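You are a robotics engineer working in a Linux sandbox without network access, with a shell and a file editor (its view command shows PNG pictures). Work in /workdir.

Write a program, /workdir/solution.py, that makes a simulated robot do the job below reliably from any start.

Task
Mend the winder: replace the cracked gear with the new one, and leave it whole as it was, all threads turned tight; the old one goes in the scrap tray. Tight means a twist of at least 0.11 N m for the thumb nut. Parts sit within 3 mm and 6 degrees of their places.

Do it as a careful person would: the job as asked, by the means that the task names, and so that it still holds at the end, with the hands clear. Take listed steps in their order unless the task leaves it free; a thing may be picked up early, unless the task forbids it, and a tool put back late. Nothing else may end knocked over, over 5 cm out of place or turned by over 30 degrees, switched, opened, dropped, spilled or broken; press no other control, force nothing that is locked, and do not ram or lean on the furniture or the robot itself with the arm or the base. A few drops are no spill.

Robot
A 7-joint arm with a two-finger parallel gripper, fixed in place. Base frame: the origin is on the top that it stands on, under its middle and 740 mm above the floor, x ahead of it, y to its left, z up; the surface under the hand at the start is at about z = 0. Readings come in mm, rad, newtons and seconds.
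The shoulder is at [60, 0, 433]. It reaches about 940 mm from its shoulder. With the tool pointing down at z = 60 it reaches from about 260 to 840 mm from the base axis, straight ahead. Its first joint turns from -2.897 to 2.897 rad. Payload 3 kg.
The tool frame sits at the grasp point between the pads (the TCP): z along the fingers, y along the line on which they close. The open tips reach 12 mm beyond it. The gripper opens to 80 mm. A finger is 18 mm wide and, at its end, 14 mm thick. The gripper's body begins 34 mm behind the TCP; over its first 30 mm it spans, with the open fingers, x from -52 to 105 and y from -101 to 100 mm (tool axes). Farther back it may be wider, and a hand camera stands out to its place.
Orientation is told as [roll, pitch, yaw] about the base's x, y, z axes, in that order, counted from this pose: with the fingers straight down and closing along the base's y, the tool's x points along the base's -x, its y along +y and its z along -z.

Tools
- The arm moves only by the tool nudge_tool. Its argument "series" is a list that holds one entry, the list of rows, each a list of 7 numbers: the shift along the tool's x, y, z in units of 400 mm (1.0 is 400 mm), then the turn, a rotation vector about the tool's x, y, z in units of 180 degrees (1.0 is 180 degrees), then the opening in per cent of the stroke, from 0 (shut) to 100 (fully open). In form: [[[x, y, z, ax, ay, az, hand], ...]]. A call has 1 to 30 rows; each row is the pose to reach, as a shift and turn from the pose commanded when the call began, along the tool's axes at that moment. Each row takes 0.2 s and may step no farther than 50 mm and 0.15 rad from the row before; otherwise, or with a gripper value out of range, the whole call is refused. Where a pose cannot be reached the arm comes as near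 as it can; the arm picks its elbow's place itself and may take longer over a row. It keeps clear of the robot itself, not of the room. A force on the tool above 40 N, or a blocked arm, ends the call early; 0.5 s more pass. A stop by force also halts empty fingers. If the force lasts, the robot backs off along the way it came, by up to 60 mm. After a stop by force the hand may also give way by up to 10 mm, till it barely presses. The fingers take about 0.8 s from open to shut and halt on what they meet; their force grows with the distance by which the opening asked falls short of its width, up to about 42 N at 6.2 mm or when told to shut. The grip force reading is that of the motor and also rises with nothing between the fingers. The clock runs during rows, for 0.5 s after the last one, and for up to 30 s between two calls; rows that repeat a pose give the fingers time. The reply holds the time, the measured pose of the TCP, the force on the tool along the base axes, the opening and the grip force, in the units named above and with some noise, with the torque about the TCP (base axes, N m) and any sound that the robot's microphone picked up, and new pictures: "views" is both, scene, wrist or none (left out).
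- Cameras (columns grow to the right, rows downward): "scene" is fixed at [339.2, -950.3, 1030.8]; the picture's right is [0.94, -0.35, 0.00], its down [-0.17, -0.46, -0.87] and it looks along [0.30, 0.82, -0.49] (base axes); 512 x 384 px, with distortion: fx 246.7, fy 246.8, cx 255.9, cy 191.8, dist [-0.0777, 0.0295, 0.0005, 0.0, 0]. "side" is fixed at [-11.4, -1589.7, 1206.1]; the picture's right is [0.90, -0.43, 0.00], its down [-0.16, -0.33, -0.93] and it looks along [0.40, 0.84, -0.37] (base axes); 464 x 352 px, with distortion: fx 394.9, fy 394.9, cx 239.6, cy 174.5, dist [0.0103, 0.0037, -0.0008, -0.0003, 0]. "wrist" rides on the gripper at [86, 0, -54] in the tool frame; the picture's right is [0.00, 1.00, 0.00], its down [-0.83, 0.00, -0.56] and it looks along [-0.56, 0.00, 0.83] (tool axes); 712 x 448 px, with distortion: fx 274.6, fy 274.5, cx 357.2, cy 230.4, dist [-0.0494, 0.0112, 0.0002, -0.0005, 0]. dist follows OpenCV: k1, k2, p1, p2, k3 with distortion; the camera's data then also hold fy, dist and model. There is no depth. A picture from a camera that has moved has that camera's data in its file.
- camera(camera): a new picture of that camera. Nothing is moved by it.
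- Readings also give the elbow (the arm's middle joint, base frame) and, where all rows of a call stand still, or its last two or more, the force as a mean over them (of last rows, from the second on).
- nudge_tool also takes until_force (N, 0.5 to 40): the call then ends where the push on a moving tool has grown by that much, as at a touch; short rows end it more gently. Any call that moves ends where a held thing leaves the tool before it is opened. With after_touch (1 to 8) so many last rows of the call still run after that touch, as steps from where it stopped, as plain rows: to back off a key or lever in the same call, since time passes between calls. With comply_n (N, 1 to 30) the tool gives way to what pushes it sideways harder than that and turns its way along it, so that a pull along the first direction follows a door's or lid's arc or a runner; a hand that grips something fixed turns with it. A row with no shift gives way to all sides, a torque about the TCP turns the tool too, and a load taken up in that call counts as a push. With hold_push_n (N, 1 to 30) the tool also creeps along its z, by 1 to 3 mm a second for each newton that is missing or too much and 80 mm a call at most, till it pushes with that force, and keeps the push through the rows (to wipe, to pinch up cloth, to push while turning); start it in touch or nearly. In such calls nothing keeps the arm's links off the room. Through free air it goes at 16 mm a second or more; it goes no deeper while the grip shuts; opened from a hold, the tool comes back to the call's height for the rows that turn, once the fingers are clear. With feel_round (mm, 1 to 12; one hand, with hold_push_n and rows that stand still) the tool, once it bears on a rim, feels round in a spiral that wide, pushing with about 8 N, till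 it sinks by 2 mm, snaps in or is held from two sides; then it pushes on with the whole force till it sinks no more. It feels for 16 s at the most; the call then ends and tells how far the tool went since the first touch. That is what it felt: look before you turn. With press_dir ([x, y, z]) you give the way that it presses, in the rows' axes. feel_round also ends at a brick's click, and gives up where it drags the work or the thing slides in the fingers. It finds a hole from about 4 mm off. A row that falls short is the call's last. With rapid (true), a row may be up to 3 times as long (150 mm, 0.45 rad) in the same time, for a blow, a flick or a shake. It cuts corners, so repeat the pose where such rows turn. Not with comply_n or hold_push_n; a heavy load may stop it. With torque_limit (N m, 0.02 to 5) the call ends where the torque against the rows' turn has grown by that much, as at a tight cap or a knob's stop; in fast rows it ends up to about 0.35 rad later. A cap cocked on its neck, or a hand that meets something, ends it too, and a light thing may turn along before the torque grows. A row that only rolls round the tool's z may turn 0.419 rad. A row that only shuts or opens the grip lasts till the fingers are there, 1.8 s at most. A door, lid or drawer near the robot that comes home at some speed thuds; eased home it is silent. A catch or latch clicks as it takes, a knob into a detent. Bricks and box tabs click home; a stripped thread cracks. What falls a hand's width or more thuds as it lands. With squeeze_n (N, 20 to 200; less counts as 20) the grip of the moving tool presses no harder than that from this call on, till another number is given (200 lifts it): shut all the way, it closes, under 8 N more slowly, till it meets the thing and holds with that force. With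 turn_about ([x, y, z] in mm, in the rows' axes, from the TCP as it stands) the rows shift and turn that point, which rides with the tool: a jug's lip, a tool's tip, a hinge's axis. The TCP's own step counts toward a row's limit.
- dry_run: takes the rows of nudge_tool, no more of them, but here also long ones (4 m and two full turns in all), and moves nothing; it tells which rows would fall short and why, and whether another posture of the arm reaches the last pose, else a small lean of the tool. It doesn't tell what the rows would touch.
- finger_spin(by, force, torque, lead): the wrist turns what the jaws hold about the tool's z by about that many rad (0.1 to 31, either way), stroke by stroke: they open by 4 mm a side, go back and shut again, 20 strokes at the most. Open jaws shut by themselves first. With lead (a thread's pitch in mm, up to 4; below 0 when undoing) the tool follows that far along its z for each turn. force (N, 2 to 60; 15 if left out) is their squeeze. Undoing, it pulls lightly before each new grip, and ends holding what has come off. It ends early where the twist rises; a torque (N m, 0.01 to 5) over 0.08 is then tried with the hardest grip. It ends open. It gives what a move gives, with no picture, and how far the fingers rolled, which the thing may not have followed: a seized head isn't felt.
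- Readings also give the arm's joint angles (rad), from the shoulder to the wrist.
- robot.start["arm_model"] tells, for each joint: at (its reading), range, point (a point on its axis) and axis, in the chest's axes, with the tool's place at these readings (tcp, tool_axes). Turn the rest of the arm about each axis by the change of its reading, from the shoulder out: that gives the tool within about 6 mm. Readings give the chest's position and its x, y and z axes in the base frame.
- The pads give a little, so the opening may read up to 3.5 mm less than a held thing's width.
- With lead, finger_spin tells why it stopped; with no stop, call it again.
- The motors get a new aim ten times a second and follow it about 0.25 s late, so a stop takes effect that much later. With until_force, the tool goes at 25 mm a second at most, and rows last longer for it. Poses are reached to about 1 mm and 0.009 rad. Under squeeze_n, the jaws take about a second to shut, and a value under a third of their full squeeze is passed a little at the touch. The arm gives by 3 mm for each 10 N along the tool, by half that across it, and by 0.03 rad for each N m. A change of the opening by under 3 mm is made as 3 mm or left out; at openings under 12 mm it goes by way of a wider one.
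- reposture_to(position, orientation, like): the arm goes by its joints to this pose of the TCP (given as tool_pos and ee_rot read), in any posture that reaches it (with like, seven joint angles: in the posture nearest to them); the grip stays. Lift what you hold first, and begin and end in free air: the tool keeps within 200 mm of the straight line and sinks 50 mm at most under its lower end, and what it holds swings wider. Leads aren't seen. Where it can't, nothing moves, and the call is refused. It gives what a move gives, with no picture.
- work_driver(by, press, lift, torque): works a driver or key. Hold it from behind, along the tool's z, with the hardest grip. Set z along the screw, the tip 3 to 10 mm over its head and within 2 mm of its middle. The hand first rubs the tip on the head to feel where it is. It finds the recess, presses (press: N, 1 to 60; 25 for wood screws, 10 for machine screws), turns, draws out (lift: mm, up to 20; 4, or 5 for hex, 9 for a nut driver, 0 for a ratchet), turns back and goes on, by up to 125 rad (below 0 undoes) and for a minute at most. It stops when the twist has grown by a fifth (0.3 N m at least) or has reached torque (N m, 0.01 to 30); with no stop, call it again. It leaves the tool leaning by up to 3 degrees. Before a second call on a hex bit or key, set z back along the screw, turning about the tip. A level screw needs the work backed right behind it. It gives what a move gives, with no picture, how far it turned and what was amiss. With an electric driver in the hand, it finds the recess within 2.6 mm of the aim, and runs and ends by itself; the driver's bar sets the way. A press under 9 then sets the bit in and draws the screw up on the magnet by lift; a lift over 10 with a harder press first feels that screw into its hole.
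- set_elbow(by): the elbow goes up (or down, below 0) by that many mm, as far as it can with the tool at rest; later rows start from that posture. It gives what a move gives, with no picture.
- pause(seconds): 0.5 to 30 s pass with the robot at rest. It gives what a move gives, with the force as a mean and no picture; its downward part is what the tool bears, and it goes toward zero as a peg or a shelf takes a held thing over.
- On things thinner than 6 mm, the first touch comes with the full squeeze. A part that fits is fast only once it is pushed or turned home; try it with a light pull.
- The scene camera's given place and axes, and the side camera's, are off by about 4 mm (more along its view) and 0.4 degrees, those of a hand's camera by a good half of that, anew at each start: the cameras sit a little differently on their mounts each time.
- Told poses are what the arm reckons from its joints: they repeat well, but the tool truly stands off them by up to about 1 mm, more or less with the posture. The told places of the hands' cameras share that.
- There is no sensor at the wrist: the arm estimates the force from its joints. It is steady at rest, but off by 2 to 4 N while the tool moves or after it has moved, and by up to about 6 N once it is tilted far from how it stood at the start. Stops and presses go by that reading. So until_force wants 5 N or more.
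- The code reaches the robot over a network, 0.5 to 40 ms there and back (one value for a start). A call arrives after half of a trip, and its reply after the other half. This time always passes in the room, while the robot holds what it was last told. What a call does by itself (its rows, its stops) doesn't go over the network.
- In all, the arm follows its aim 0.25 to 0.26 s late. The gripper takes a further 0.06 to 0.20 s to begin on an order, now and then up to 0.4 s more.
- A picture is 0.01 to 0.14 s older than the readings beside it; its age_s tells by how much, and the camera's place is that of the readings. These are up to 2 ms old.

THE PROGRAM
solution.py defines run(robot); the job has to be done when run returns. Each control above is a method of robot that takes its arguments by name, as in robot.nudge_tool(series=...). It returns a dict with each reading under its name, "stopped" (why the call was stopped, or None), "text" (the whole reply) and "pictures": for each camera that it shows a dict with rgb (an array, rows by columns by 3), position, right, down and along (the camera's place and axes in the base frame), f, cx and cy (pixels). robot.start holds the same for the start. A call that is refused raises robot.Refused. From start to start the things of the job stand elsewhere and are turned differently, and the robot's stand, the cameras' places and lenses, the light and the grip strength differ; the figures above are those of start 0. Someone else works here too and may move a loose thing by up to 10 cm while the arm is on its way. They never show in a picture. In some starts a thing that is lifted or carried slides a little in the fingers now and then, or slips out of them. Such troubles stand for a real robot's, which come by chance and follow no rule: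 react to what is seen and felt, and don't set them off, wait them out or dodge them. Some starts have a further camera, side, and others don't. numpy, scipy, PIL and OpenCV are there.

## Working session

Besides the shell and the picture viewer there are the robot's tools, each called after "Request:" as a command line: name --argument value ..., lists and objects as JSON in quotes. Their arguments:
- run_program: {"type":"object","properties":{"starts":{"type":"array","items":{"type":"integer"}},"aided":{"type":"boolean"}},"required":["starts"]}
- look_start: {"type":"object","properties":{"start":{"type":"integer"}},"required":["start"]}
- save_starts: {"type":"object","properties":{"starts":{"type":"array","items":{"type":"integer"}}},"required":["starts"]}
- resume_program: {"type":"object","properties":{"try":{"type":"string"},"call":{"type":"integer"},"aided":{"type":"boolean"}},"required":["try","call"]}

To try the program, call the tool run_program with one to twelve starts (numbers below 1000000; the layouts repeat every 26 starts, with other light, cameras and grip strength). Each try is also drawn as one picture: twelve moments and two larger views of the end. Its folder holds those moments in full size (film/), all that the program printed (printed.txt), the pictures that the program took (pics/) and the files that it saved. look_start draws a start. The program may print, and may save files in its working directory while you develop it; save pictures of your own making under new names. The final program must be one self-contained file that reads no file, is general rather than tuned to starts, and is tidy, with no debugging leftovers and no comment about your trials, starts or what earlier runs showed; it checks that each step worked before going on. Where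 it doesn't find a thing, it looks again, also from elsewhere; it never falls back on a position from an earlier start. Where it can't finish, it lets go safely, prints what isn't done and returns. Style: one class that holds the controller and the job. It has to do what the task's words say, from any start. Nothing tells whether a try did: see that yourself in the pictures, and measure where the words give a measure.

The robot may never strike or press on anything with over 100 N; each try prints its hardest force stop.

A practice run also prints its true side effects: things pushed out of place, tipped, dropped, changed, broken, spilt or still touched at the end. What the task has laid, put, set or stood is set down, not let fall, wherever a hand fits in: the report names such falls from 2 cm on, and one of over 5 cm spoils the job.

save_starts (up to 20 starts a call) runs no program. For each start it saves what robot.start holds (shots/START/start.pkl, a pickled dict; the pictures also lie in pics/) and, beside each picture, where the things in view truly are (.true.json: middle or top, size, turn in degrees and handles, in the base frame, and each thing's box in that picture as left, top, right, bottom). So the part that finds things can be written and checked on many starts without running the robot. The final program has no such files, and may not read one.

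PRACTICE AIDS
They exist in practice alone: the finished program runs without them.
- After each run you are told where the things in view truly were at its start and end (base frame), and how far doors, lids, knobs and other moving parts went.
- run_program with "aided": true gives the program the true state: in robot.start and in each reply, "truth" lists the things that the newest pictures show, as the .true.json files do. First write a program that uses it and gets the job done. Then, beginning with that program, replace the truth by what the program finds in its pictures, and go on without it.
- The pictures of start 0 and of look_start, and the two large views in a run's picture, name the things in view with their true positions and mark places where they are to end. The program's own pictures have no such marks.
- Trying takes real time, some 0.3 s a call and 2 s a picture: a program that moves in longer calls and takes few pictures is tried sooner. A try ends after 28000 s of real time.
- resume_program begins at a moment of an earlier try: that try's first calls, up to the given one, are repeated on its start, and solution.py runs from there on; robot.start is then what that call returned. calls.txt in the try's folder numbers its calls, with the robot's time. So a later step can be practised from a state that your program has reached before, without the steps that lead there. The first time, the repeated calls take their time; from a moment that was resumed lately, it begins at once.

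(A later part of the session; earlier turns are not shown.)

```bash
cd /workdir && ls runs/066_start455 && grep -n "" runs/066_start455/log.txt | tail -n 220 | cut -c1-200
```

```text
calls.txt
film
film.png
log.txt
pics
printed.txt
solution.py
state0.pkl
state1.pkl
state2.pkl
state3.pkl
state4.pkl
state5.pkl
state6.pkl
state7.pkl
v005.pkl
v009.pkl
v012.pkl
v017.pkl
v022.pkl
v025.pkl
v028.pkl
v032.pkl
v036.pkl
v040.pkl
v042.pkl
v115.pkl
v120.pkl
v125.pkl
v130.pkl
v132.pkl
v134.pkl
v141.pkl
v146.pkl
v151.pkl
v153.pkl
v155.pkl
v156.pkl
v161.pkl
v166.pkl
v171.pkl
v173.pkl
v175.pkl
v182.pkl
v188.pkl
v192.pkl
v193.pkl
v198.pkl
v205.pkl
v206.pkl
v212.pkl
v214.pkl
v216.pkl
v230.pkl
v233.pkl
v236.pkl
v241.pkl
v243.pkl
v245.pkl
v251.pkl
v256.pkl
v261.pkl
v263.pkl
v265.pkl
v270.pkl
v274.pkl
v277.pkl
v282.pkl
v284.pkl
v286.pkl
v303.pkl
v306.pkl
v309.pkl
v314.pkl
v316.pkl
v318.pkl
v323.pkl
v328.pkl
v333.pkl
v335.pkl
v337.pkl
v343.pkl
v347.pkl
v350.pkl
v355.pkl
v359.pkl
v362.pkl
v365.pkl
v370.pkl
v372.pkl
v374.pkl
v387.pkl
v390.pkl
v393.pkl
v398.pkl
v406.pkl
v415.pkl
v422.pkl
v431.pkl
v438.pkl
v446.pkl
v454.pkl
v463.pkl
v471.pkl
v479.pkl
v488.pkl
v496.pkl
v504.pkl
v506.pkl
v508.pkl
v514.pkl
v522.pkl
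v525.pkl
v528.pkl
v533.pkl
v535.pkl
v538.pkl
v543.pkl
v551.pkl
v554.pkl
v557.pkl
v562.pkl
v564.pkl
v567.pkl
v572.pkl
v580.pkl
v583.pkl
v586.pkl
50:[153 t250]   measure bobbin v153 0.89 (455.8,158.4,20.7 y45.0 t0.1) moved [ 0.1   0.15 -0.66] 
51:[155 t252]   measure cracked gear v155 0.56 (513.8,215.8,20.5 y43.2 t0.1) moved [ 0.67  0.31 -0.5 ] 
52:[156 t253]   measure bobbin v156 0.90 (455.8,158.4,20.8 y50.0 t0.4) moved [-0.01 -0.01  0.1 ] 
53:[160 t263]   travel [313.78  -0.11 126.76  -0.    -0.     0.16] q [-0.09  0.25 -0.07  2.93 -0.21 -0.05  0.01]
54:[161 t263]   measure bobbin v161 0.96 (373.2,-36.4,31.9 y22.5 t0.3) moved [0.47 0.18 0.1 ] 
55:   [163] nudge_tool {'until_force': 6} STOP tool_pos: [371.6, -35.8, 94.8] | force: [1.4, 1.2, 2.9] | stopped in row 8: the force on the tool changed by as much as was asked; the commanded pose now
56:[163 t268]   let go bobbin (373.0,-35.4,0.1 y22.5 t0.4) [1.4, 1.2, 2.9] [-0.17, 0.05, 0.19] [-0.086, 0.398, -0.08, 2.889, -0.211, -0.157, 0.007]
57:[166 t271]   measure bobbin v166 0.96 (371.9,-35.6,-0.2 y22.5 t0.1) moved [-0.08  0.44 -0.21] 
58:[166 t271] === step 4 done
59:   cpu 1.8 mount [-0.76 -0.01  4.74]
60:[167 t271]   grasp cracked gear [501.78   0.44  48.8   -0.02   0.3    0.08] hold (-0.0,0.0,27.8 y-15.0 t17.2)
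61:[170 t276]   travel [520.36   0.45 109.04  -0.02   0.3    0.08] q [ 0.18  0.65  0.27  2.04 -0.28  0.79  0.11]
62:[171 t277]   measure cracked gear v171 0.91 (512.9,215.5,21.2 y44.2 t0.1) moved [-0.28 -0.01  0.17] 
63:[173 t282]   measure cracked gear v173 0.86 (512.9,215.5,21.4 y44.2 t0.1) moved [0.01 0.1  0.18] 
64:[175 t284]   measure cracked gear v175 0.87 (513.0,215.8,21.4 y43.9 t0.1) moved [0.06 0.22 0.04] 
65:[181 t299]   travel [246.3   -0.79  63.67  -0.04   0.3    0.15] q [-0.69  0.46 -0.06  2.87  0.03  0.11 -0.13]
66:[182 t300]   measure cracked gear v182 0.85 (233.7,-174.2,36.2 y-22.5 t0.2) moved [ 0.26  0.5  -0.26] 
67:[182 t300]   measure tray v182 0.81 (232.4,-176.7,0.8 y44.9 t0.4) moved [-0.26 -1.04  0.42] 
68:   [185] nudge_tool {'until_force': 6} STOP tool_pos: [232.4, -176.2, 31.7] | force: [1.3, 0.1, 0.1] | stopped in row 8: the force on the tool changed by as much as was asked; the commanded pose no
69:[185 t305]   let go cracked gear (232.6,-176.0,4.1 y-22.4 t0.1) [1.3, 0.1, 0.1] [0.07, 0.12, -0.06] [-0.709, 0.6, -0.044, 2.813, 0.03, 0.024, -0.133]
70:[188 t308]   measure cracked gear v188 0.87 (232.2,-175.9,3.8 y-22.1 t0.1) moved [-0.2   0.84 -0.61] 
71:[188 t308] === step 5 done
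72:   cpu 2.2 mount [-0.76 -0.01  4.74]
73:[191 t315]   travel [680.     0.38 200.    -0.     0.15   0.  ] q [ 0.17  0.78  0.25  1.51 -0.2   1.02  0.11]
74:[193 t316]   measure new gear v193 0.84 (774.5,285.7,-0.2 y-0.8 t0.0) moved [-0.14 -0.02 -0.16] 
75:[197 t323]   travel [731.15   0.35  70.42   0.01  -0.2    0.03] q [ 0.18  1.06  0.18  1.47 -0.33  0.44  0.16]
76:[198 t324]   measure new gear v198 0.84 (774.1,285.2,0.6 y-0.9 t0.1) moved [-0.35 -0.43  0.79] 
77:   [200] nudge_tool {'until_force': 6} STOP tool_pos: [747.0, 252.2, 25.6] | force: [-0.3, 1.0, 1.7] | stopped in row 14: the force on the tool changed by as much as was asked; the commanded pose n
78:[204 t335]   travel [680.     0.36 200.    -0.     0.15   0.  ] q [ 0.16  0.79  0.26  1.5  -0.21  1.04  0.11]
79:[206 t337]   measure new gear v206 0.78 (765.4,273.8,0.3 y-0.7 t0.1) moved [ 7.33  7.27 -0.27] 
80:[207 t337]   grasp new gear [756.78   0.37  28.14  -0.18  -0.24   2.5 ] hold (0.0,0.0,27.8 y165.0 t17.2)
81:[211 t346]   travel [742.1    0.39  88.42  -0.18  -0.23   2.48] q [ 0.36  1.03  0.04  1.45 -0.49  0.47 -2.07]
82:[212 t346]   measure new gear v212 0.93 (764.9,273.7,-0.3 y-0.7 t0.2) moved [-0.54 -0.13 -0.69] 
83:[214 t351]   measure new gear v214 0.86 (764.9,273.5,0.1 y-0.7 t0.1) moved [-0.03 -0.21  0.43] 
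84:[216 t353]   measure new gear v216 0.87 (764.8,273.6,0.1 y-0.6 t0.1) moved [-0.19  0.19  0.02] 
85:[221 t362] DROP new gear (556.0,196.5,101.3 y155.6 t8.3) row 3 d 47
86:[222 t363]   travel [502.05   0.44 110.4    0.2    0.23  -0.71] q [ 0.54  0.56 -0.15  2.15  0.39  0.63 -0.05]
87:[222 t363] TROUBLE the new gear slipped out of the fingers
88:[226 t369]   travel [450.    0.4 150.   -0.    0.    0. ] q [ 0.62  0.34 -0.18  2.54  0.21  0.27 -0.15]
89:[229 t372]   travel [558.29   0.22 224.    -0.     0.28   0.  ] q [ 0.53  0.48 -0.33  1.96  0.18  1.01 -0.11]
90:[232 t376]   travel [558.29   0.59 224.    -0.     0.28   0.  ] q [ 0.76  0.47 -0.18  1.96  0.1   1.01 -0.07]
91:[235 t378]   travel [548.92   0.4  224.     0.     0.29   0.  ] q [ 0.64  0.46 -0.25  1.98  0.13  1.01 -0.09]
92:[236 t379]   examine new gear v236 True best 0.94 [546.39 207.8  100.05] 130 (562.4,168.7,14.9 y148.1 t13.5)  cpu 7.7
93:[237 t379]   grasp new gear [532.79   0.31  40.18   0.21   0.11   0.17] hold (-0.0,-0.0,26.0 y-120.0 t0.0)
94:[240 t393]   travel [539.97   0.29 102.84   0.21   0.12   0.2 ] q [ 0.37  0.64 -0.1   2.09  0.5   0.59 -0.64]
95:[241 t394]   measure new gear v241 0.86 (562.5,169.0,14.5 y148.2 t13.4) moved [ 0.05  0.29 -0.39] 
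96:[243 t399]   measure new gear v243 0.78 (562.4,168.8,14.7 y148.1 t13.3) moved [-0.02 -0.21  0.18] 
97:[245 t402]   measure new gear v245 0.75 (562.7,168.4,14.5 y148.2 t13.2) moved [ 0.25 -0.43 -0.21] 
98:[250 t408]   travel [626.37   0.29  58.27   0.01   0.     0.04] q [ 0.42  0.88 -0.13  1.8   0.21  0.48 -0.18]
99:[251 t409]   measure new gear v251 0.86 (659.9,180.0,32.4 y157.5 t0.2) moved [ 0.34 -0.07  0.04] 
100:   [253] nudge_tool {'until_force': 6} STOP tool_pos: [660.8, 180.4, 26.5] | force: [0.5, -1.1, 0.6] | stopped in row 11: the force on the tool changed by as much as was asked; the commanded pose 
101:[253 t414]   let go new gear (661.2,180.2,0.3 y157.4 t0.1) [0.5, -1.1, 0.6] [0.13, -0.16, 0.15] [0.408, 0.96, -0.108, 1.754, 0.216, 0.443, -0.182]
102:[256 t418]   measure new gear v256 0.90 (660.5,180.4,-0.0 y157.5 t0.1) moved [ 0.47  0.37 -0.02] 
103:[257 t418]   grasp new gear [627.03   0.29  27.78  -0.18   0.25   0.62] hold (0.0,0.0,27.8 y-105.0 t17.2)
104:[260 t422]   travel [642.37   0.31  88.    -0.17   0.25   0.61] q [ 0.45  0.94 -0.13  1.52 -0.07  0.94 -0.51]
105:[261 t423]   measure new gear v261 0.96 (660.2,180.3,-0.2 y157.5 t0.2) moved [-0.25 -0.07 -0.2 ] 
106:[263 t428]   measure new gear v263 0.93 (660.1,180.0,0.4 y157.5 t0.1) moved [-0.08 -0.31  0.59] 
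107:[265 t430]   measure new gear v265 0.93 (660.6,179.8,0.4 y157.6 t0.1) moved [ 0.48 -0.36  0.01] 
108:[269 t436]   travel [502.03   0.44 110.23  -0.02   0.3    0.08] q [ 0.58  0.59 -0.13  2.13  0.08  0.72 -0.11]
109:[270 t437]   measure new gear v270 0.93 (513.2,215.7,83.0 y134.7 t0.5) moved [0.28 0.17 0.11] 
110:   [273] nudge_tool {'until_force': 7} STOP tool_pos: [513.4, 215.6, 48.7] | force: [0.5, -0.7, 1.5] | stopped in row 20: the force on the tool changed by as much as was asked; the commanded pose 
111:[274 t448]   measure new gear v274 0.92 (513.5,215.5,21.4 y135.4 t0.2) moved [-0.22  0.21 -0.18] 
112:[274 t448]   let go new gear (513.5,215.5,21.4 y135.4 t0.2) [0.6, -0.6, 1.5] [0.07, -0.11, 0.08] [0.555, 0.752, -0.096, 2.063, 0.098, 0.628, -0.14]
113:[277 t452]   measure new gear v277 0.97 (513.8,215.4,21.2 y135.4 t0.1) moved [ 0.37 -0.09 -0.25] 
114:[277 t452] === step 6 done
115:   cpu 16.4 mount [-0.76 -0.01  4.74]
116:[278 t452]   grasp bobbin [314.03  -0.11  94.79  -0.     0.     0.24] hold (-0.0,0.0,95.0 y-15.0 t0.0)
117:[281 t457]   travel [314.09  -0.11 156.8   -0.     0.     0.24] q [ 0.19  0.1  -0.24  2.96  0.23  0.09 -0.4 ]
118:[282 t457]   measure bobbin v282 0.96 (371.7,-35.6,-0.2 y22.5 t0.1) moved [-0.21 -0.08  0.06] 
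119:[284 t462]   measure bobbin v284 0.93 (371.8,-35.7,-0.2 y22.5 t0.3) moved [ 0.1 -0.1 -0.1] 
120:[286 t464]   measure bobbin v286 0.96 (371.8,-35.8,-0.2 y22.5 t0.4) moved [-0.05 -0.01  0.01] 
121:[289 t467] DROP bobbin (371.9,-35.8,14.7 y22.5 t0.4) row 0 d 211
122:[290 t468]   travel [426.1    0.38 172.75   0.    -0.01   0.14] q [-0.06  0.29  0.06  2.88  0.38 -0.04 -0.51]
123:[290 t468] TROUBLE the arm did not get through
124:[292 t472]   travel [450.    -0.09 150.    -0.     0.     0.  ] q [ 0.24  0.35 -0.28  2.53  0.33  0.29 -0.24]
125:   [295] nudge_tool {'until_force': 12} STOP tool_pos: [457.2, 160.1, 189.9] | force: [-0.2, 0.3, 0.8] | stopped in row 2: the force on the tool changed by as much as was asked; the commanded pose
126:[295 t476]   travel [426.1    0.38 172.75   0.    -0.01   0.14] q [ 0.54  0.17 -0.14  2.64  0.09  0.33 -0.22]
127:[295 t476] TROUBLE the bobbin slipped out of the fingers
128:[299 t482]   travel [450.     0.38 241.23  -0.     0.     0.  ] q [ 0.53  0.07 -0.15  2.57  0.03  0.51 -0.03]
129:[302 t484]   travel [460.42   0.15 224.     0.     0.38   0.  ] q [ 0.4   0.28 -0.24  2.25  0.07  1.   -0.06]
130:[305 t488]   travel [460.42   0.61 224.    -0.     0.38   0.  ] q [ 0.62  0.28 -0.01  2.25  0.01  0.99 -0.01]
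131:[308 t491]   travel [448.92   0.38 243.76  -0.     0.39   0.  ] q [ 0.5   0.22 -0.11  2.27  0.02  1.04 -0.01]
132:[309 t492]   examine bobbin v309 True best 0.96 [457.82 160.34  95.16] 130 (436.9,148.4,34.5 y-88.1 t38.6)  cpu 7.5
133:[310 t492]   grasp bobbin [349.93   0.33 110.92   0.13  -0.05   0.14] hold (-1.4,2.4,95.5 y120.0 t34.4)
134:[313 t507]   travel [346.96   0.31 177.06   0.13  -0.04   0.17] q [ 0.43  0.07 -0.04  2.86  0.69  0.21 -0.76]
135:[314 t508]   measure bobbin v314 0.95 (436.7,148.0,34.2 y-88.2 t38.6) moved [-0.12 -0.43 -0.36] 
136:[316 t513]   measure bobbin v316 0.90 (437.0,148.5,34.1 y-88.1 t38.6) moved [ 0.25  0.5  -0.05] 
137:[318 t515]   measure bobbin v318 0.91 (436.9,148.1,34.3 y-86.2 t38.7) moved [-0.06 -0.39  0.15] 
138:[322 t521]   travel [316.75  -0.11 127.74  -0.13   0.59   0.21] q [ 0.21  0.37 -0.25  2.54  0.01  0.85 -0.16]
139:[323 t522]   measure bobbin v323 0.95 (372.5,-35.5,32.3 y-112.4 t0.4) moved [-0.02 -0.15 -0.  ] 
140:   [325] nudge_tool {'until_force': 6} STOP tool_pos: [374.8, -35.6, 95.5] | force: [0.0, 0.7, 2.3] | stopped in row 8: the force on the tool changed by as much as was asked; the commanded pose no
141:[325 t526]   let go bobbin (372.4,-36.3,-0.2 y-112.4 t0.2) [0.0, 0.7, 2.3] [-0.05, -0.08, 0.04] [0.195, 0.471, -0.23, 2.515, 0.035, 0.768, -0.168]
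142:[328 t530]   measure bobbin v328 0.96 (371.8,-36.1,0.3 y-112.5 t0.2) moved [-0.16 -0.08  0.32] 
143:[329 t530]   grasp bobbin [314.17  -0.12  95.32   0.     0.    -0.02] hold (0.0,0.0,95.0 y105.0 t0.0)
144:[332 t533]   travel [314.33  -0.12 157.35   0.     0.    -0.02] q [ 0.14  0.1  -0.19  2.96  0.23  0.09 -0.15]
145:[333 t534]   measure bobbin v333 0.96 (372.5,-36.3,-0.2 y-112.5 t0.1) moved [ 0.7  -0.18 -0.49] 
146:[335 t539]   measure bobbin v335 0.96 (372.5,-36.2,-0.1 y-112.5 t0.3) moved [0.01 0.08 0.09] 
147:[337 t541]   measure bobbin v337 0.96 (372.4,-36.2,-0.1 y-112.5 t0.5) moved [-0.1  -0.05  0.01] 
148:[342 t549]   travel [426.92   0.38 172.77   0.     0.     2.24] q [-0.06  0.24  0.38  2.62 -0.29  0.3  -2.04]
149:[343 t550]   measure bobbin v343 0.96 (457.5,158.1,77.6 y45.3 t0.3) moved [ 1.44 -0.25 -0.32] 
150:[347 t560]   measure bobbin v347 0.97 (455.6,157.8,20.9 y44.8 t0.8) moved [-0.98  0.37  0.17] 
151:[347 t560]   let go bobbin (455.6,157.8,20.9 y44.8 t0.8) [-1.9, 1.1, 4.2] [-0.1, -0.16, 0.02] [0.112, 0.421, 0.178, 2.569, -0.456, 0.18, -1.885]
152:[350 t564]   measure bobbin v350 0.96 (455.6,157.9,21.2 y44.8 t0.3) moved [-0.05  0.01  0.29] 
153:[350 t564] === step 7 done
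154:   cpu 14.3 mount [-0.76 -0.01  4.74]
155:[351 t564]   grasp crank [447.07   0.03  35.49  -0.     0.     0.1 ] hold (45.3,-0.0,35.0 y-15.0 t0.0)
156:[354 t570]   travel [447.08   0.03  90.2   -0.     0.     0.1 ] q [ 0.17  0.52 -0.09  2.49  0.28  0.14 -0.31]
157:[355 t571]   measure crank v355 0.00 (465.0,-4.1,0.5 y22.4 t0.0) moved [0. 0. 0.] 
158:[358 t575]   travel [437.17  -0.25 224.     0.     0.41   0.  ] q [ 0.15  0.26 -0.4   2.31  0.12  1.   -0.09]
159:[361 t579]   travel [437.17   0.23 224.     0.     0.41   0.  ] q [ 0.45  0.24 -0.21  2.31  0.06  1.   -0.05]
160:[364 t582]   travel [425.01  -0.01 224.     0.     0.42   0.  ] q [ 0.31  0.23 -0.32  2.34  0.08  1.   -0.06]
161:[365 t583]   examine crank v365 True best 0.79 [464.99  -4.09   0.51] 130 (452.7,35.2,19.4 y2.0 t92.4)  cpu 6.4
162:[365 t583] TROUBLE the crank lies differently
163:[366 t583]   grasp crank [439.58   0.14  19.04   0.18  -0.1    1.49] hold (43.0,-8.5,22.2 y-105.0 t103.1)
164:[369 t597]   travel [432.93   0.11  89.54   0.18  -0.09   1.52] q [-0.26  0.54  0.36  2.55  0.51 -0.01 -2.08]
165:[370 t598]   measure crank v370 0.87 (453.3,34.9,18.8 y2.0 t92.2) moved [ 0.61 -0.24 -0.63] 
166:[372 t603]   measure crank v372 0.76 (453.0,34.4,18.1 y2.5 t91.6) moved [-0.27 -0.51 -0.73] 
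167:[374 t605]   measure crank v374 0.83 (454.3,35.2,18.0 y2.2 t91.0) moved [ 1.24  0.75 -0.03] 
168:[377 t608] DROP crank (454.8,35.5,32.8 y2.2 t91.0) row 0 d 189
169:[378 t609]   travel [413.3   -0.04  51.23   0.18   0.01   2.06] q [-0.26  0.7   0.36  2.48  0.46 -0.09 -2.06]
170:[383 t618]   travel [450.     0.13 150.    -0.     0.     0.  ] q [ 0.39  0.34 -0.21  2.54  0.24  0.28 -0.17]
171:[386 t621]   travel [426.78  -0.17 224.     0.     0.42   0.  ] q [ 0.26  0.24 -0.42  2.34  0.11  1.   -0.08]
172:[389 t624]   travel [426.78   0.33 224.     0.     0.42   0.  ] q [ 0.5   0.22 -0.17  2.34  0.05  1.   -0.04]
173:[392 t627]   travel [414.3    0.08 224.     0.     0.43   0.  ] q [ 0.36  0.21 -0.28  2.37  0.06  1.   -0.05]
174:[393 t628]   examine crank v393 True best 0.85 [452.99  32.08  45.43] 130 (468.5,22.9,19.1 y17.8 t91.9)  cpu 5.5
175:[394 t628]   grasp crank [446.13   0.14  19.55  -0.09  -0.11   1.75] hold (43.0,-8.7,26.6 y75.0 t85.9)
176:[397 t642]   travel [438.35   0.15  89.78  -0.09  -0.11   1.73] q [ 0.36  0.53 -0.22  2.56 -0.31 -0.05 -1.4 ]
177:[398 t643]   measure crank v398 0.81 (469.2,22.5,18.4 y17.8 t92.2) moved [ 0.69 -0.36 -0.67] 
178:   [399] nudge_tool {'until_force': 8} STOP tool_pos: [501.6, 62.2, 26.8] | force: [0.8, 0.3, 2.0] | stopped in row 18: the force on the tool changed by as much as was asked; the commanded pose no
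179:[401 t648]   grasp crank [450.17   0.12  18.14   0.31   0.23  -1.41] hold (45.3,-8.4,20.0 y90.0 t111.7)
180:[405 t657]   travel [466.35   0.08  84.37   0.29   0.24  -1.37] q [ 0.29  0.62 -0.24  2.21  0.69  0.71  0.74]
181:[406 t658]   measure crank v406 0.80 (468.8,22.9,18.8 y17.9 t91.9) moved [-0.33  0.43  0.4 ] 
182:   [407] nudge_tool {'until_force': 8} STOP tool_pos: [512.7, 50.9, 38.6] | force: [1.3, 0.0, 1.5] | stopped in row 14: the force on the tool changed by as much as was asked; the commanded pose no
183:[409 t663]   grasp crank [449.87   0.13  18.68   0.31   0.23   1.73] hold (45.3,-8.4,20.0 y-90.0 t111.7)
184:[414 t672]   travel [465.99   0.08  84.62   0.3    0.24   1.77] q [-0.34  0.63  0.32  2.25  0.14  0.57 -2.02]
185:[415 t673]   measure crank v415 0.90 (468.8,22.8,18.1 y17.5 t91.8) moved [-0.02 -0.12 -0.72] 
186:   [416] nudge_tool {'until_force': 8} STOP tool_pos: [512.8, 50.5, 38.5] | force: [1.9, -0.6, 1.6] | stopped in row 15: the force on the tool changed by as much as was asked; the commanded pose n
187:[418 t678]   grasp crank [446.64   0.14  18.49  -0.09  -0.11   1.74] hold (43.0,-8.7,26.6 y75.0 t85.9)
188:[421 t682]   travel [439.1    0.15  88.85  -0.09  -0.11   1.73] q [ 0.38  0.54 -0.19  2.57 -0.09 -0.06 -1.58]
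189:[422 t683]   measure crank v422 0.84 (469.2,22.6,18.3 y17.7 t92.1) moved [ 0.41 -0.24  0.19] 
190:   [423] nudge_tool {'until_force': 8} STOP tool_pos: [502.0, 61.8, 27.1] | force: [0.8, 0.7, 1.5] | stopped in row 18: the force on the tool changed by as much as was asked; the commanded pose no
191:[425 t689]   grasp crank [450.27   0.12  17.98   0.31   0.23  -1.42] hold (45.3,-8.4,20.0 y90.0 t111.7)
192:[430 t702]   travel [466.56   0.08  84.16   0.3    0.24  -1.37] q [ 0.27  0.62 -0.23  2.21  0.69  0.71  0.75]
193:[431 t702]   measure crank v431 0.79 (469.1,23.1,18.7 y17.9 t91.9) moved [-0.11  0.5   0.39] 
194:   [432] nudge_tool {'until_force': 8} STOP tool_pos: [512.6, 50.1, 38.5] | force: [0.3, 0.5, 2.2] | stopped in row 15: the force on the tool changed by as much as was asked; the commanded pose no
195:[434 t707]   grasp crank [449.45   0.11  16.51   0.79   0.1   -1.32] hold (43.7,-5.9,14.0 y75.0 t137.5)
196:[437 t711]   travel [458.45   0.    66.05   0.78   0.18  -1.21] q [-0.14  0.73 -0.06  2.11  0.96  0.98  0.18]
197:[438 t712]   measure crank v438 0.73 (468.6,23.7,18.4 y17.5 t91.8) moved [-0.54  0.66 -0.24] 
198:   [439] nudge_tool {'until_force': 8} STOP tool_pos: [512.2, 26.8, 40.6] | force: [2.6, 1.6, 1.9] | stopped in row 12: the force on the tool changed by as much as was asked; the commanded pose no
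199:[441 t716]   grasp crank [449.61   0.13  18.6    0.17   0.2    1.73] hold (45.3,-8.8,22.2 y-90.0 t103.1)
200:[445 t724]   travel [463.96   0.11  87.28   0.16   0.21   1.75] q [-0.1   0.57  0.17  2.3   0.13  0.49 -1.94]
201:[446 t725]   measure crank v446 0.89 (469.2,24.7,17.9 y17.0 t91.8) moved [ 0.58  0.99 -0.49] 
202:   [447] nudge_tool {'until_force': 8} STOP tool_pos: [512.2, 57.0, 37.4] | force: [1.7, 0.3, 2.3] | stopped in row 15: the force on the tool changed by as much as was asked; the commanded pose no
203:[449 t730]   grasp crank [450.01   0.11  15.79   0.8    0.08  -1.34] hold (43.7,-5.9,14.0 y75.0 t137.5)
204:[453 t739]   travel [458.2    0.    65.2    0.78   0.17  -1.23] q [-0.17  0.73 -0.04  2.12  0.96  0.96  0.18]
205:[454 t740]   measure crank v454 0.73 (469.1,25.6,18.2 y17.1 t91.7) moved [-0.02  0.89  0.21] 
206:   [455] nudge_tool {'until_force': 8} STOP tool_pos: [512.5, 28.2, 39.8] | force: [2.7, 1.2, 2.1] | stopped in row 12: the force on the tool changed by as much as was asked; the commanded pose no
207:[457 t744]   grasp crank [448.76   0.13  18.15   0.36  -0.02   1.76] hold (43.1,-8.1,20.0 y-105.0 t111.7)
208:[462 t757]   travel [447.89   0.07  84.57   0.36  -0.     1.82] q [-0.18  0.56  0.22  2.4   0.84  0.33 -2.7 ]
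209:[463 t757]   measure crank v463 0.90 (469.0,30.5,18.0 y13.4 t91.6) moved [-0.13  4.87 -0.12] 
210:   [464] nudge_tool {'until_force': 8} STOP tool_pos: [506.5, 46.6, 49.5] | force: [0.8, -0.3, 2.6] | stopped in row 11: the force on the tool changed by as much as was asked; the commanded pose n
211:[466 t761]   grasp crank [450.26   0.15  18.45  -0.09  -0.1    1.66] hold (43.0,-8.7,26.6 y75.0 t85.9)
212:[470 t767]   travel [443.42   0.16  88.83  -0.09  -0.1    1.64] q [ 0.45  0.54 -0.19  2.54  0.22 -0.01 -1.74]
213:[471 t767]   measure crank v471 0.82 (474.5,32.4,18.2 y13.1 t91.9) moved [5.49 1.93 0.17] 
214:   [472] nudge_tool {'until_force': 8} STOP tool_pos: [509.0, 69.5, 27.7] | force: [0.5, -0.3, 0.9] | stopped in row 18: the force on the tool changed by as much as was asked; the commanded pose n
215:[474 t773]   grasp crank [457.3    0.13  16.73   0.65  -0.    -1.43] hold (43.5,-6.8,15.8 y75.0 t128.9)
216:[478 t782]   travel [459.22   0.03  73.54   0.65   0.06  -1.34] q [-0.07  0.65 -0.04  2.23  1.06  0.77  0.24]
217:[479 t783]   measure crank v479 0.69 (474.4,32.7,19.0 y13.5 t92.0) moved [-0.11  0.32  0.75] 
218:   [480] nudge_tool {'until_force': 8} STOP tool_pos: [516.4, 38.2, 45.1] | force: [2.3, 0.5, 2.7] | stopped in row 11: the force on the tool passed its limit at 40 N (the readings are from after 
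219:[482 t787]   grasp crank [456.53   0.14  18.68   0.35  -0.05   1.69] hold (43.1,-8.1,20.0 y-105.0 t111.7)
220:[487 t796]   travel [454.05   0.08  85.64   0.35  -0.03   1.75] q [-0.36  0.59  0.39  2.41  0.64  0.24 -2.5 ]
221:[488 t797]   measure crank v488 0.89 (474.2,34.8,18.1 y11.6 t91.8) moved [-0.19  2.1  -0.89] 
222:   [489] nudge_tool {'until_force': 8} STOP tool_pos: [513.7, 52.0, 48.9] | force: [1.0, 1.0, 1.9] | stopped in row 12: the force on the tool changed by as much as was asked; the commanded pose no
223:[491 t801]   grasp crank [456.97   0.15  18.33  -0.1   -0.09   1.62] hold (43.0,-8.7,26.6 y75.0 t85.9)
224:[495 t812]   travel [450.41   0.17  88.88  -0.1   -0.09   1.61] q [ 0.37  0.54 -0.19  2.52 -0.21  0.   -1.36]
225:[496 t813]   measure crank v496 0.82 (475.2,35.7,18.3 y11.4 t92.1) moved [1.04 0.87 0.25] 
226:   [497] nudge_tool {'until_force': 8} STOP tool_pos: [511.5, 71.9, 27.6] | force: [0.2, 0.8, 2.5] | stopped in row 17: the force on the tool changed by as much as was asked; the commanded pose no
227:[499 t818]   grasp crank [439.09   0.1   22.29  -0.1    0.62   0.09] hold (21.9,-8.1,4.7 y25.8 t90.0)
228:[503 t826]   travel [480.56   0.12  80.16  -0.09   0.62   0.08] q [ 0.34  0.79 -0.2   1.89  0.09  1.11 -0.12]
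229:[504 t826]   measure crank v504 0.68 (475.1,35.6,19.2 y11.8 t92.1) moved [-0.18 -0.11  0.92] 
230:[506 t831]   measure crank v506 0.66 (473.9,35.5,20.3 y10.5 t92.2) moved [-1.2  -0.05  1.07] 
231:[508 t834]   measure crank v508 0.56 (475.9,35.3,20.9 y11.4 t91.6) moved [ 2.04 -0.19  0.61] 
232:[513 t840]   travel [403.09  -0.1   53.74  -0.39   0.4    0.69] q [ 0.09  0.65 -0.09  2.29 -0.45  0.69 -0.17]
233:[514 t841]   measure crank v514 0.77 (445.7,-58.4,49.8 y34.7 t92.0) moved [ 0.11 -0.32 -0.12] 
234:   [516] nudge_tool {'until_force': 6} STOP tool_pos: [461.0, -41.1, 23.9] | force: [0.7, -0.6, 1.5] | stopped in row 8: the force on the tool changed by as much as was asked; the commanded pose n
235:[516 t845]   let go crank (445.3,-57.9,19.9 y33.9 t91.7) [0.7, -0.6, 1.5] [0.14, -0.16, 0.09] [0.091, 0.742, -0.093, 2.244, -0.447, 0.653, -0.152]
236:[521 t852]   travel [422.21  -0.4  224.     0.     0.42   0.  ] q [-0.17  0.22 -0.23  2.35  0.06  1.01 -0.04]
237:[524 t856]   travel [422.21   0.1  224.    -0.     0.42   0.  ] q [0.09 0.21 0.01 2.35 0.   1.   0.  ]
238:[527 t859]   travel [409.58  -0.15 224.     0.     0.43   0.  ] q [-0.04  0.19 -0.11  2.39  0.02  1.   -0.01]
239:[528 t860]   examine crank v528 True best 0.83 [445.23 -58.05  18.04] 130 (446.3,-57.1,20.2 y33.9 t91.3)  cpu 6.0
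240:[529 t860]   grasp crank [400.87  -0.11  25.62  -0.04   0.02   0.7 ] hold (16.7,-8.9,4.7 y-8.6 t90.0)
241:[532 t876]   travel [402.13  -0.1   97.44  -0.04   0.02   0.7 ] q [-0.05  0.44 -0.06  2.63 -0.14  0.09 -0.55]
242:[533 t877]   measure crank v533 0.74 (446.5,-57.6,19.8 y34.1 t91.5) moved [ 0.18 -0.46 -0.36] 
243:[535 t882]   measure crank v535 0.84 (445.9,-58.0,20.3 y33.3 t91.6) moved [-0.58 -0.44  0.53] 
244:[538 t885]   measure crank v538 0.79 (446.4,-59.6,21.0 y33.6 t91.6) moved [ 0.46 -1.52  0.54] 
245:[542 t888]   travel [393.46  -0.1   54.96  -0.03   0.01   0.71] q [-0.07  0.59 -0.06  2.6  -0.17 -0.04 -0.56]
246:[543 t889]   measure crank v543 0.87 (439.1,-56.5,50.8 y34.0 t91.3) moved [-0.23 -0.06  0.46] 
247:   [545] nudge_tool {'until_force': 6} STOP tool_pos: [451.8, -41.2, 25.2] | force: [0.4, -0.5, 0.6] | stopped in row 7: the force on the tool changed by as much as was asked; the commanded pose n
248:[545 t893]   let go crank (439.1,-56.1,20.9 y33.5 t91.3) [0.4, -0.5, 0.6] [0.08, -0.12, 0.05] [-0.073, 0.695, -0.054, 2.552, -0.164, -0.103, -0.552]
249:[550 t901]   travel [415.9   -0.4  224.     0.     0.43   0.  ] q [-0.29  0.2  -0.11  2.37  0.02  1.   -0.02]
250:[553 t904]   travel [415.9    0.11 224.    -0.     0.43   0.  ] q [-0.02  0.2   0.13  2.37 -0.03  1.    0.02]
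251:[556 t907]   travel [403.06  -0.15 224.     0.     0.44   0.  ] q [-0.15  0.18  0.    2.4   0.    1.01 -0.  ]
252:[557 t908]   examine crank v557 True best 0.84 [438.94 -56.04  18.47] 130 (441.2,-54.3,20.2 y34.9 t91.3)  cpu 6.0
253:[558 t908]   grasp crank [395.26  -0.1   25.53  -0.05   0.02   0.71] hold (16.7,-8.9,4.7 y-8.6 t90.0)
254:[561 t924]   travel [396.77  -0.09  97.65  -0.05   0.02   0.7 ] q [-0.06  0.43 -0.06  2.64 -0.29  0.09 -0.43]
255:[562 t925]   measure crank v562 0.80 (441.5,-54.4,20.0 y35.0 t91.4) moved [ 0.22 -0.18 -0.21] 
256:[564 t930]   measure crank v564 0.84 (441.0,-55.3,20.5 y34.4 t91.5) moved [-0.46 -0.82  0.51] 
257:[567 t933]   measure crank v567 0.82 (441.0,-56.1,21.4 y34.7 t91.1) moved [-0.03 -0.81  0.91] 
258:[571 t936]   travel [393.52  -0.1   55.06  -0.04   0.     0.72] q [-0.03  0.59 -0.11  2.6  -0.32 -0.05 -0.43]
259:[572 t937]   measure crank v572 0.88 (439.5,-56.7,50.8 y34.9 t91.8) moved [-0.03 -0.2   0.15] 
260:   [574] nudge_tool {'until_force': 6} STOP tool_pos: [451.9, -40.1, 25.4] | force: [-0.4, 0.1, 0.2] | stopped in row 7: the force on the tool changed by as much as was asked; the commanded pose n
261:[574 t941]   let go crank (439.7,-55.5,21.2 y34.7 t91.2) [-0.4, 0.1, 0.2] [-0.1, -0.16, 0.15] [-0.035, 0.696, -0.106, 2.545, -0.312, -0.101, -0.426]
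262:[579 t948]   travel [416.15  -0.4  224.     0.     0.43   0.  ] q [-0.34  0.2  -0.06  2.37  0.01  1.   -0.01]
263:[582 t952]   travel [416.15   0.11 224.    -0.     0.43   0.  ] q [-0.07  0.2   0.18  2.37 -0.04  1.    0.03]
264:[585 t955]   travel [403.32  -0.15 224.     0.     0.44   0.  ] q [-0.2   0.18  0.05  2.39 -0.01  1.01  0.01]
265:[586 t956]   examine crank v586 True best 0.82 [439.21 -56.03  18.74] 130 (441.2,-53.6,20.4 y35.9 t91.5)  cpu 6.3
266:[587 t956]   grasp crank [395.92   0.    17.74  -0.53  -0.46   2.18] hold (43.5,-6.8,35.2 y75.0 t51.6)
267:   [590] nudge_tool {'until_force': 12} STOP tool_pos: [425.3, 35.7, 74.2] | force: [-0.5, -0.7, 1.7] | stopped in row 3: the force on the tool changed by as much as was asked; the commanded pose 
268:[590 t971]   travel [367.3    0.1   73.02  -0.57  -0.4    2.08] q [ 0.28  0.51 -0.03  2.58 -1.98  0.66  0.05]
269:[592 t975] LEFT ['fit the crank', 'screw the nut on']
```

```bash
cd /workdir && sed -n 280,620p src/d_job.py
```

```text
        """Looks at a place from three sides and tells whether a thing lies there, whichever way up."""
        thing, across = self.things[name], turn([0, 0, bearing_of(middle)]) @ [0, 100, 0]
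        views = [self.overview(middle + side * across, 120 + radius * 0.8) for side in (-1, 1, 0)]
        if name == 'tray':
            results = [self.seek(name, view, middle, radius) for view in views]
        else:
            guesses = rummage(views, thing.shape, self.placed(name), self.table, middle, radius)
            results = [self.measure(name, views, FALLEN, guess) for guess in guesses]
        results = [result for result in results if result.match >= FOUND and lowest_of(thing.shape, result.pose) > -5]
        if not results:
            return False
        thing.pose = max(results, key=lambda result: result.match * result.found).pose
        if name == 'nut':
            self.examine_nut()
        if tilt_of(thing.pose) < 0.12 and abs(thing.pose[2, 3]) < 3:
            thing.pose = upright([*thing.pose[:2, 3], 0], yaw_of(thing.pose))
        return True

    def examine_nut(self):
        """The nut looks much the same whichever way up; close pictures tell on which of its faces it rests."""
        nut, others, centred = self.things['nut'], self.placed('nut'), pose([0, 0, -9], turn([0, 0, np.pi / 8]))
        middle = apply(nut.pose, [0, 0, 9])
        views = [self.overview(middle + turn([0, 0, bearing_of(middle)]) @ [0, side, 0], middle[2] + 70)
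                 for side in (-70, 70, 0)]
        ground, rests = read_map(height_map(others), middle), []
        for tilt, yaw in ((0, 0), (np.pi, 0), *product((0.93, np.pi / 2), np.arange(12) * np.pi / 6)):
            guess = upright(middle, yaw) @ pose(axes=turn([tilt, 0, 0])) @ centred
            rest = self.measure('nut', views, LOOSE if 0 < tilt < np.pi else LEVEL, guess).pose
            results = [fit([view], nut.shape, rest, others, (1, 1, 1, 0.002, 0.002, 0.05), (4, 2, 2)) for view in views]
            gap = min(abs(lowest_of(nut.shape, rest) - ground), 3)
            rests.append((sum(result.match ** 3 * result.found for result in results) * (1 - 0.07 * gap), rest))
        nut.pose = self.measure('nut', views, LOOSE, max(rests, key=itemgetter(0))[1]).pose

    def measure_load(self):
        """Measures how the held part sits in the fingers."""
        name, view = self.held, self.look()
        thing = self.things[name]
        result = self.measure(name, [view], LOOSE)
        if result.match < FOUND:
            raise Trouble(f'the {name} does not sit well in the fingers')
        thing.pose = result.pose
        if name == 'new gear':
            self.square_up(view)
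        self.in_hand = np.linalg.inv(self.tool) @ thing.pose
        return view

    def survey(self):
        """Looks over the table from above till the winder, the new gear and the tray are plainly seen."""
        self.grip(80)
        self.rise(max(SURVEY_HEIGHT - self.tool[2, 3], 0))
        results, views = dict.fromkeys(('winder', 'new gear', 'tray'), best_of([])), []
        for view in self.overviews():
            fresh = [view]
            for name in [name for name in results if results[name].match < FOUND]:
                glimpse = best_of(self.seek(name, each, each.camera[:3, 3], 550) for each in fresh)
                if glimpse.match > 0.6 * FOUND:
                    fresh.append(self.overview(glimpse.pose[:3, 3]))
                    results[name] = best_of([results[name], self.seek(name, fresh[-1], glimpse.pose[:3, 3], 120)])
            views += fresh
            if all(result.match >= FOUND for result in results.values()):
                break
        for name, result in results.items():
            if result.match < 0.7 * FOUND:
                raise Trouble(f'the {name} was not found')
            self.things[name].pose = result.pose
        self.chart_table(views)
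        self.find_leaflet(views)

    def study_winder(self):
        """Measures the winder, and with it the camera's true place on the hand, from several sides."""
        winder = self.things['winder']
        winder.pose = upright([*winder.pose[:2, 3], 0], yaw_of(winder.pose))
        above = apply(winder.pose, [-35, 0, 180])
        self.heading = min(yaw_of(winder.pose) + np.array([0, np.pi]),
                           key=lambda heading: abs(to_polar(hand_pose(above, heading))[5] - 0.3))
        views = [self.look_from(hand_pose(above, self.heading + swing, lean))
                 for swing, lean in ((0, -0.45), (-0.8, 0), (0, 0.1), (0.8, 0))]
        result = fit(views, winder.shape, winder.pose, self.placed('winder'), (6, 6, 0.01, 1e-4, 1e-4, 0.1),
                     (12, 8, 4, 2, 2), self.mount)
        if result.match < FOUND:
            raise Trouble('the winder could not be measured')
        self.mount, winder.pose = result.mount, None
        self.things['plate'].pose = self.things['guide'].pose = result.pose
        for name in FITTED:
            self.things[name].pose = result.pose @ at_rest(name, self.things[name].seat)
        for name, thing in self.things.items():
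            if hasattr(thing, 'seat'):
                self.seats[name] = upright(apply(result.pose, thing.seat), yaw_of(result.pose))

    # Taking and putting

    def grasps(self, name, goals, *left_out):
        """Poses of the hand at a part and at one of its goals, each pair with its cost, the easiest first."""
        thing, heights, plans = self.things[name], self.relief(name, *left_out), []
        others, itself = height_map(self.placed(name, *left_out)), widened(height_map([thing]), 4)
        points, choices = hand_points(thing.gape - 4), thing.usual
        if self.has_fallen(name):
            slopes = np.abs(thing.slanted[:, :, 1] @ thing.pose[2])
            choices = thing.slanted[slopes < slopes.min() + 0.25]
        for hold in choices:
            grasp = thing.pose @ hold
            if grasp[2, 2] < -0.5:
                cost, end = min(((effort(heights, goal @ hold, points), goal @ hold) for goal in goals),
                                key=itemgetter(0))
                cost -= min(clearance(others, grasp, points), clearance(itself, grasp, HAND_UNDERSIDE), 0)
                cost += sum(10 for distance, angle in (apart(grasp, other) for other in self.blocked)
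                            if distance < 15 and angle < 0.4)
                plans.append((cost + effort(heights, grasp, points), grasp, end))
        return sorted(plans, key=itemgetter(0))

    def least_effort(self, name, goals, *left_out):
        return min((plan[0] for plan in self.grasps(name, goals, *left_out)), default=np.inf)

    def plan_grasp(self, name, goals):
        """The easiest pose of the hand at a part from which it can also be brought to one of its goals."""
        for _, grasp, end in self.grasps(name, goals)[:25]:
            if self.can_reach(backed(grasp, 60), grasp, raised(grasp, 60), raised(end, 60), end):
                return grasp
        raise Trouble(f'the {name} is out of reach')

    def hover(self, name):
        """How far the hand stands back from a grasp, to see the part with the fingers well clear of it."""
        thing = self.things[name]
        return corners_of(thing)[:, 2].max() - apply(thing.pose, thing.grasp)[2] + 45

    def pick(self, name, goals):
        thing, fallen = self.things[name], self.has_fallen(name)
        if self.held:
            self.put_aside(self.held)
        for _ in range(4):
            if name == 'new gear' and radius_of(thing.pose[:3, 3]) > REACH:
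                self.draw_nearer(name)
            grasp, expected = self.plan_grasp(name, goals), thing.pose
            self.grip(thing.gape)
            self.blocked.append(grasp)  # It stays there if the arm is stopped on the way.
            self.travel(backed(grasp, self.hover(name)))
            self.blocked.pop()
            if self.locate(name):
                better = thing.pose @ np.linalg.inv(expected) @ grasp
                if apart(better, grasp)[0] < 8 and self.close_in(name, better):
                    self.take_hold(name)
                    return self.lift_out(name)
            if self.has_fallen(name) != fallen:
                raise Trouble(f'the {name} lies differently')
        raise Trouble(f'the fingers did not get round the {name}')

    def close_in(self, name, grasp):
        """Puts the open fingers round a part and tells whether it is between them."""
        thing = self.things[name]
        if not self.move(grasp, 4, until_force=8):
            result = self.measure(name, [self.look()])
            shift = apply(result.pose, thing.grasp) - apply(thing.pose, thing.grasp)
            if result.match >= FOUND and np.linalg.norm(shift) < 5:
                thing.pose, miss = result.pose, grasp[:3, 3] + shift - self.tool[:3, 3]
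                if np.linalg.norm(miss[:2]) > 0.8:
                    self.move(pose(miss) @ self.tool)
                return True
        self.blocked.append(grasp)
        self.move(backed(grasp, self.hover(name)), 15)
        return False

    def take_hold(self, name):
        thing = self.things[name]
        self.grip(0)
        self.held_width = self.reply['finger_gap']
        if self.held_width < 7 or abs(self.held_width - thing.width) > 4 and not self.has_fallen(name):
            raise Trouble(f'the fingers missed the {name}')
        if name == 'bobbin' and self.on_axle(name, thing.pose):
            self.reckon_pinion()
        self.held, self.in_hand = name, np.linalg.inv(self.tool) @ thing.pose
        self.measure_load()

    def reckon_pinion(self):
        """The bobbin's teeth are hidden; how it is turned on its axle follows from the gear that drives it."""
        bobbin, yaw = self.things['bobbin'], yaw_of(self.seats['bobbin'])
        name = next(name for name in ('cracked gear', 'new gear') if self.is_fitted(name))
        turned = wrap(yaw_of(self.measure(name, [self.look()]).pose) - yaw, 2 * np.pi / GEAR_TEETH)
        bobbin.pose = upright(bobbin.pose[:3, 3], yaw - turned * GEAR_TEETH / PINION_TEETH)

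    def lift_out(self, name):
        """Lifts the load straight off its axle, or off the table and out from under the stand."""
        thing, seat = self.things[name], self.seats[name]
        position = thing.pose[:3, 3]
        if self.on_axle(name, thing.pose):
            if tilt_of(thing.pose) > 0.04:
                self.bring(upright([*seat[:2, 3], max(position[2], seat[2, 3] + 2)], yaw_of(thing.pose)), 1.5)
            for _ in range(3):
                if not self.rise(seat[2, 3] + thing.entry + 8 - thing.pose[2, 3], 3, until_force=15):
                    return
            raise Trouble(f'the {name} does not come off')
        self.rise(15, 5)
        away = off_stand(position)
        short = np.linalg.norm(corners_of(thing)[:, :2] - position[:2], axis=1).max() + 20 - np.linalg.norm(away)
        if short > 0:
            self.move(pose(away / np.linalg.norm(away) * short) @ self.tool, 8)

    def carry(self, goals, height):
        """Brings the load over the easiest of its goals; returns that goal and the view from there."""
        heights, points = self.relief(), hand_points(self.things[self.held].gape - 4)
        for _ in range(3):
            to_tool = np.linalg.inv(self.in_hand)
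            ranked = sorted(goals, key=lambda goal: effort(heights, goal @ to_tool, points))
            goal = next((goal for goal in ranked[:12]
                         if self.can_reach(raised(goal @ to_tool, height), goal @ to_tool)), None)
            if goal is None:
                raise Trouble(f'the place for the {self.held} is out of reach')
            self.travel(raised(goal @ to_tool, height))
            view = self.measure_load()
            distance, angle = apart(self.things[self.held].pose, raised(goal, height))
            if distance < 8 and angle < 0.15:
                return goal, view
        raise Trouble(f'the {self.held} keeps shifting in the fingers')

    def bring(self, goal, step=10, **options):
        """Moves the load straight to a pose and tells whether it was stopped on the way."""
        return self.move(goal @ np.linalg.inv(self.in_hand), step, **options)

    def let_go(self):
        name, self.held = self.held, None
        self.grip(self.held_width + 14)
        self.rise(self.hover(name), 12)

    def set_down(self, goal):
        """Lowers the load, which hangs over its goal, till it stands, and lets go of it."""
        name = self.held
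        self.bring(raised(goal, 6), 4, until_force=8)
        self.bring(raised(goal, -4), 1, until_force=6)
        if self.things[name].pose[2, 3] - goal[2, 3] > 8:
            self.blocked.append(goal)
            self.rise(30)
            raise Trouble(f'something is in the way of the {name}')
        self.let_go()
        self.things[name].pose = goal
        if tilt_of(goal) > 0.1:
            self.search(name)
        else:
            self.locate(name)

    def free_places(self, name, rest=np.eye(4)):
        """Poses for a part on a clear patch of the table, near the winder and out of the new gear's way."""
        points, heights = MAP_POINTS[::2, ::2].reshape(-1, 3), self.relief(name)
        to_axle, to_gear, *to_blocked = (np.linalg.norm((points - place[:3, 3])[:, :2], axis=1) for place in (
            self.seats['new gear'], self.things['new gear'].pose, *self.blocked))
        to_tall, to_edge = (read_map(distance_to(mask), points) for mask in (self.clutter > 40, ~self.table))
        shortfalls = (20 * (74 - read_map(self.room(name), points)), 20 * (150 - to_axle), 20 * (115 - to_tall),
                      8 * (np.abs(radius_of(points) - 490) - 190), 2 * (125 - to_edge),
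                      4 * (250 - to_gear) * (name != 'new gear'), *(20 * (80 - distance) for distance in to_blocked))
        costs = to_axle + np.maximum(shortfalls, 0).sum(0)
        hands = {k: hand_pose(points[k] + [0, 0, 18], bearing_of(points[k])) for k in np.argsort(costs)[:2000]}
        spot = points[min(hands, key=lambda k: costs[k] + 20 * max(20 - headroom(heights, hands[k]), 0))]
        corners = corners_of(Record(shape=self.things[name].shape, pose=rest))
        foot = np.append((corners.min(0) + corners.max(0))[:2] / 2, corners[:, 2].min())
        return [upright(spot, yaw) @ pose(-foot) @ rest for yaw in np.arange(16) * np.pi / 8]

    def places_in_tray(self):
        """Poses for the gear on the tray's floor: in its middle, unless the stand overhangs that."""
        tray = self.things['tray'].pose
        spots = [apply(tray, [x, y, TRAY_FLOOR]) for x in (0, -11, 11) for y in (0, -11, 11)]
        spot = max(spots, key=lambda point: min(np.linalg.norm(off_stand(point)), 85))
        return [upright(spot, yaw) for yaw in np.arange(16) * np.pi / 8]

    def places_on_axle(self, name):
        """Poses for a part on the winder; the held nut's is the one from which a stroke begins."""
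        thing, seat = self.things[name], self.seats[name]
        if name == self.held == 'nut':
            return [upright(seat[:3, 3], yaw_of(thing.pose) + self.heading + SWING - heading_of(self.tool))]
        return [seat @ upright((0, 0, 0), 2 * np.pi * k / thing.symmetry) for k in range(thing.symmetry)]

    def has_fallen(self, name):
        """Tells whether a part has tipped over, or has landed on something or close to the winder."""
        place = self.things[name].pose
        if name == self.held or name not in self.seats or self.on_axle(name, place):
            return False
        return tilt_of(place) > 0.3 or place[2, 3] > 9 or self.is_by_winder(name)

    def is_by_winder(self, name):
        x, y = (np.linalg.inv(self.things['plate'].pose) @ self.things[name].pose)[:2, 3]
        return np.hypot(x - np.clip(x, GUIDE[0], 0), y) < 100

    def next_rests(self, name, may_lie=True):
        """Poses on a clear patch for a fallen part: nearer to upright, or as it lies if that is much easier."""
        thing = self.things[name]
        tilt, up = tilt_of(thing.pose), np.cross(thing.pose[2, :3], [0, 0, 1])
        hinge = max((hold[:3, 1] for hold in thing.slanted), key=up.dot)
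        left = max(tilt - np.clip(tilt - thing.steady, 0.9, 1.35), 0)
        goals = self.free_places(name, pose(axes=turn(hinge * left)))
        if may_lie and tilt > 0.3:
            lying = [goal for goal in self.free_places(name, pose(axes=thing.pose[:3, :3]))
                     if np.cos(np.arctan2(goal[1, 2], goal[0, 2]) - bearing_of(goal[:3, 3])) < -0.4]
            if self.least_effort(name, goals) > self.least_effort(name, lying) + 8:
                return lying
        return goals

    def is_hemmed_in(self, name):
        """Tells whether a fallen part would be much easier to take with the crank and the bobbin off."""
        goals = self.next_rests(name)
        return self.least_effort(name, goals) > self.least_effort(name, goals, 'crank', 'bobbin') + 15

    def stand_up(self, name):
        """Tips a fallen part upright in stages, on a clear patch."""
        for other in ('crank', 'bobbin'):
            if name == 'nut' and self.is_fitted(other) and self.is_by_winder(name) and self.is_hemmed_in(name):
                self.put_aside(other)
        for stage in range(4):
            goals = self.next_rests(name, stage == 0)
            self.pick(name, goals)
            self.set_down(self.carry(goals, 32)[0])
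            if not self.has_fallen(name):
                return
        raise Trouble(f'the {name} does not stand up')

    def is_askew(self):
        """Tells whether the load sits too crookedly in the fingers to be fitted."""
        lean, offset = np.pi - tilt_of(self.in_hand), np.linalg.norm(self.in_hand[:2, 3])
        return lean > 0.09 or offset > 2.5 if self.held == 'nut' else lean > 0.65

    def is_fitted(self, name):
        return self.held != name and self.on_axle(name, self.things[name].pose)

    def draw_nearer(self, name):
        """Slides a gear that lies out of reach toward the robot, with the shut fingers pressed on its face."""
        gear = self.things[name]
        for _ in range(4):
            self.overview(gear.pose[:3, 3], 200)
            self.locate(name)
            centre = gear.pose[:3, 3]
            if radius_of(centre) <= REACH:
                return
            touch, way = self.plan_slide(name)
            self.grip(0)
            self.travel(raised(touch, 45))
            self.locate(name)
            if np.linalg.norm(gear.pose[:3, 3] - centre) > 6:
                continue
            self.move(raised(touch, 6), 8, until_force=8)
            self.move(raised(touch, -6), 0.7, until_force=6)
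            start = self.tool
            self.move(pose(way) @ start, 4, hold_push_n=6, press_dir=self.down())
            gear.pose = pose([*(self.tool - start)[:2, 3], 0]) @ gear.pose
            self.rise(60)
        raise Trouble(f'the {name} could not be drawn nearer')
```

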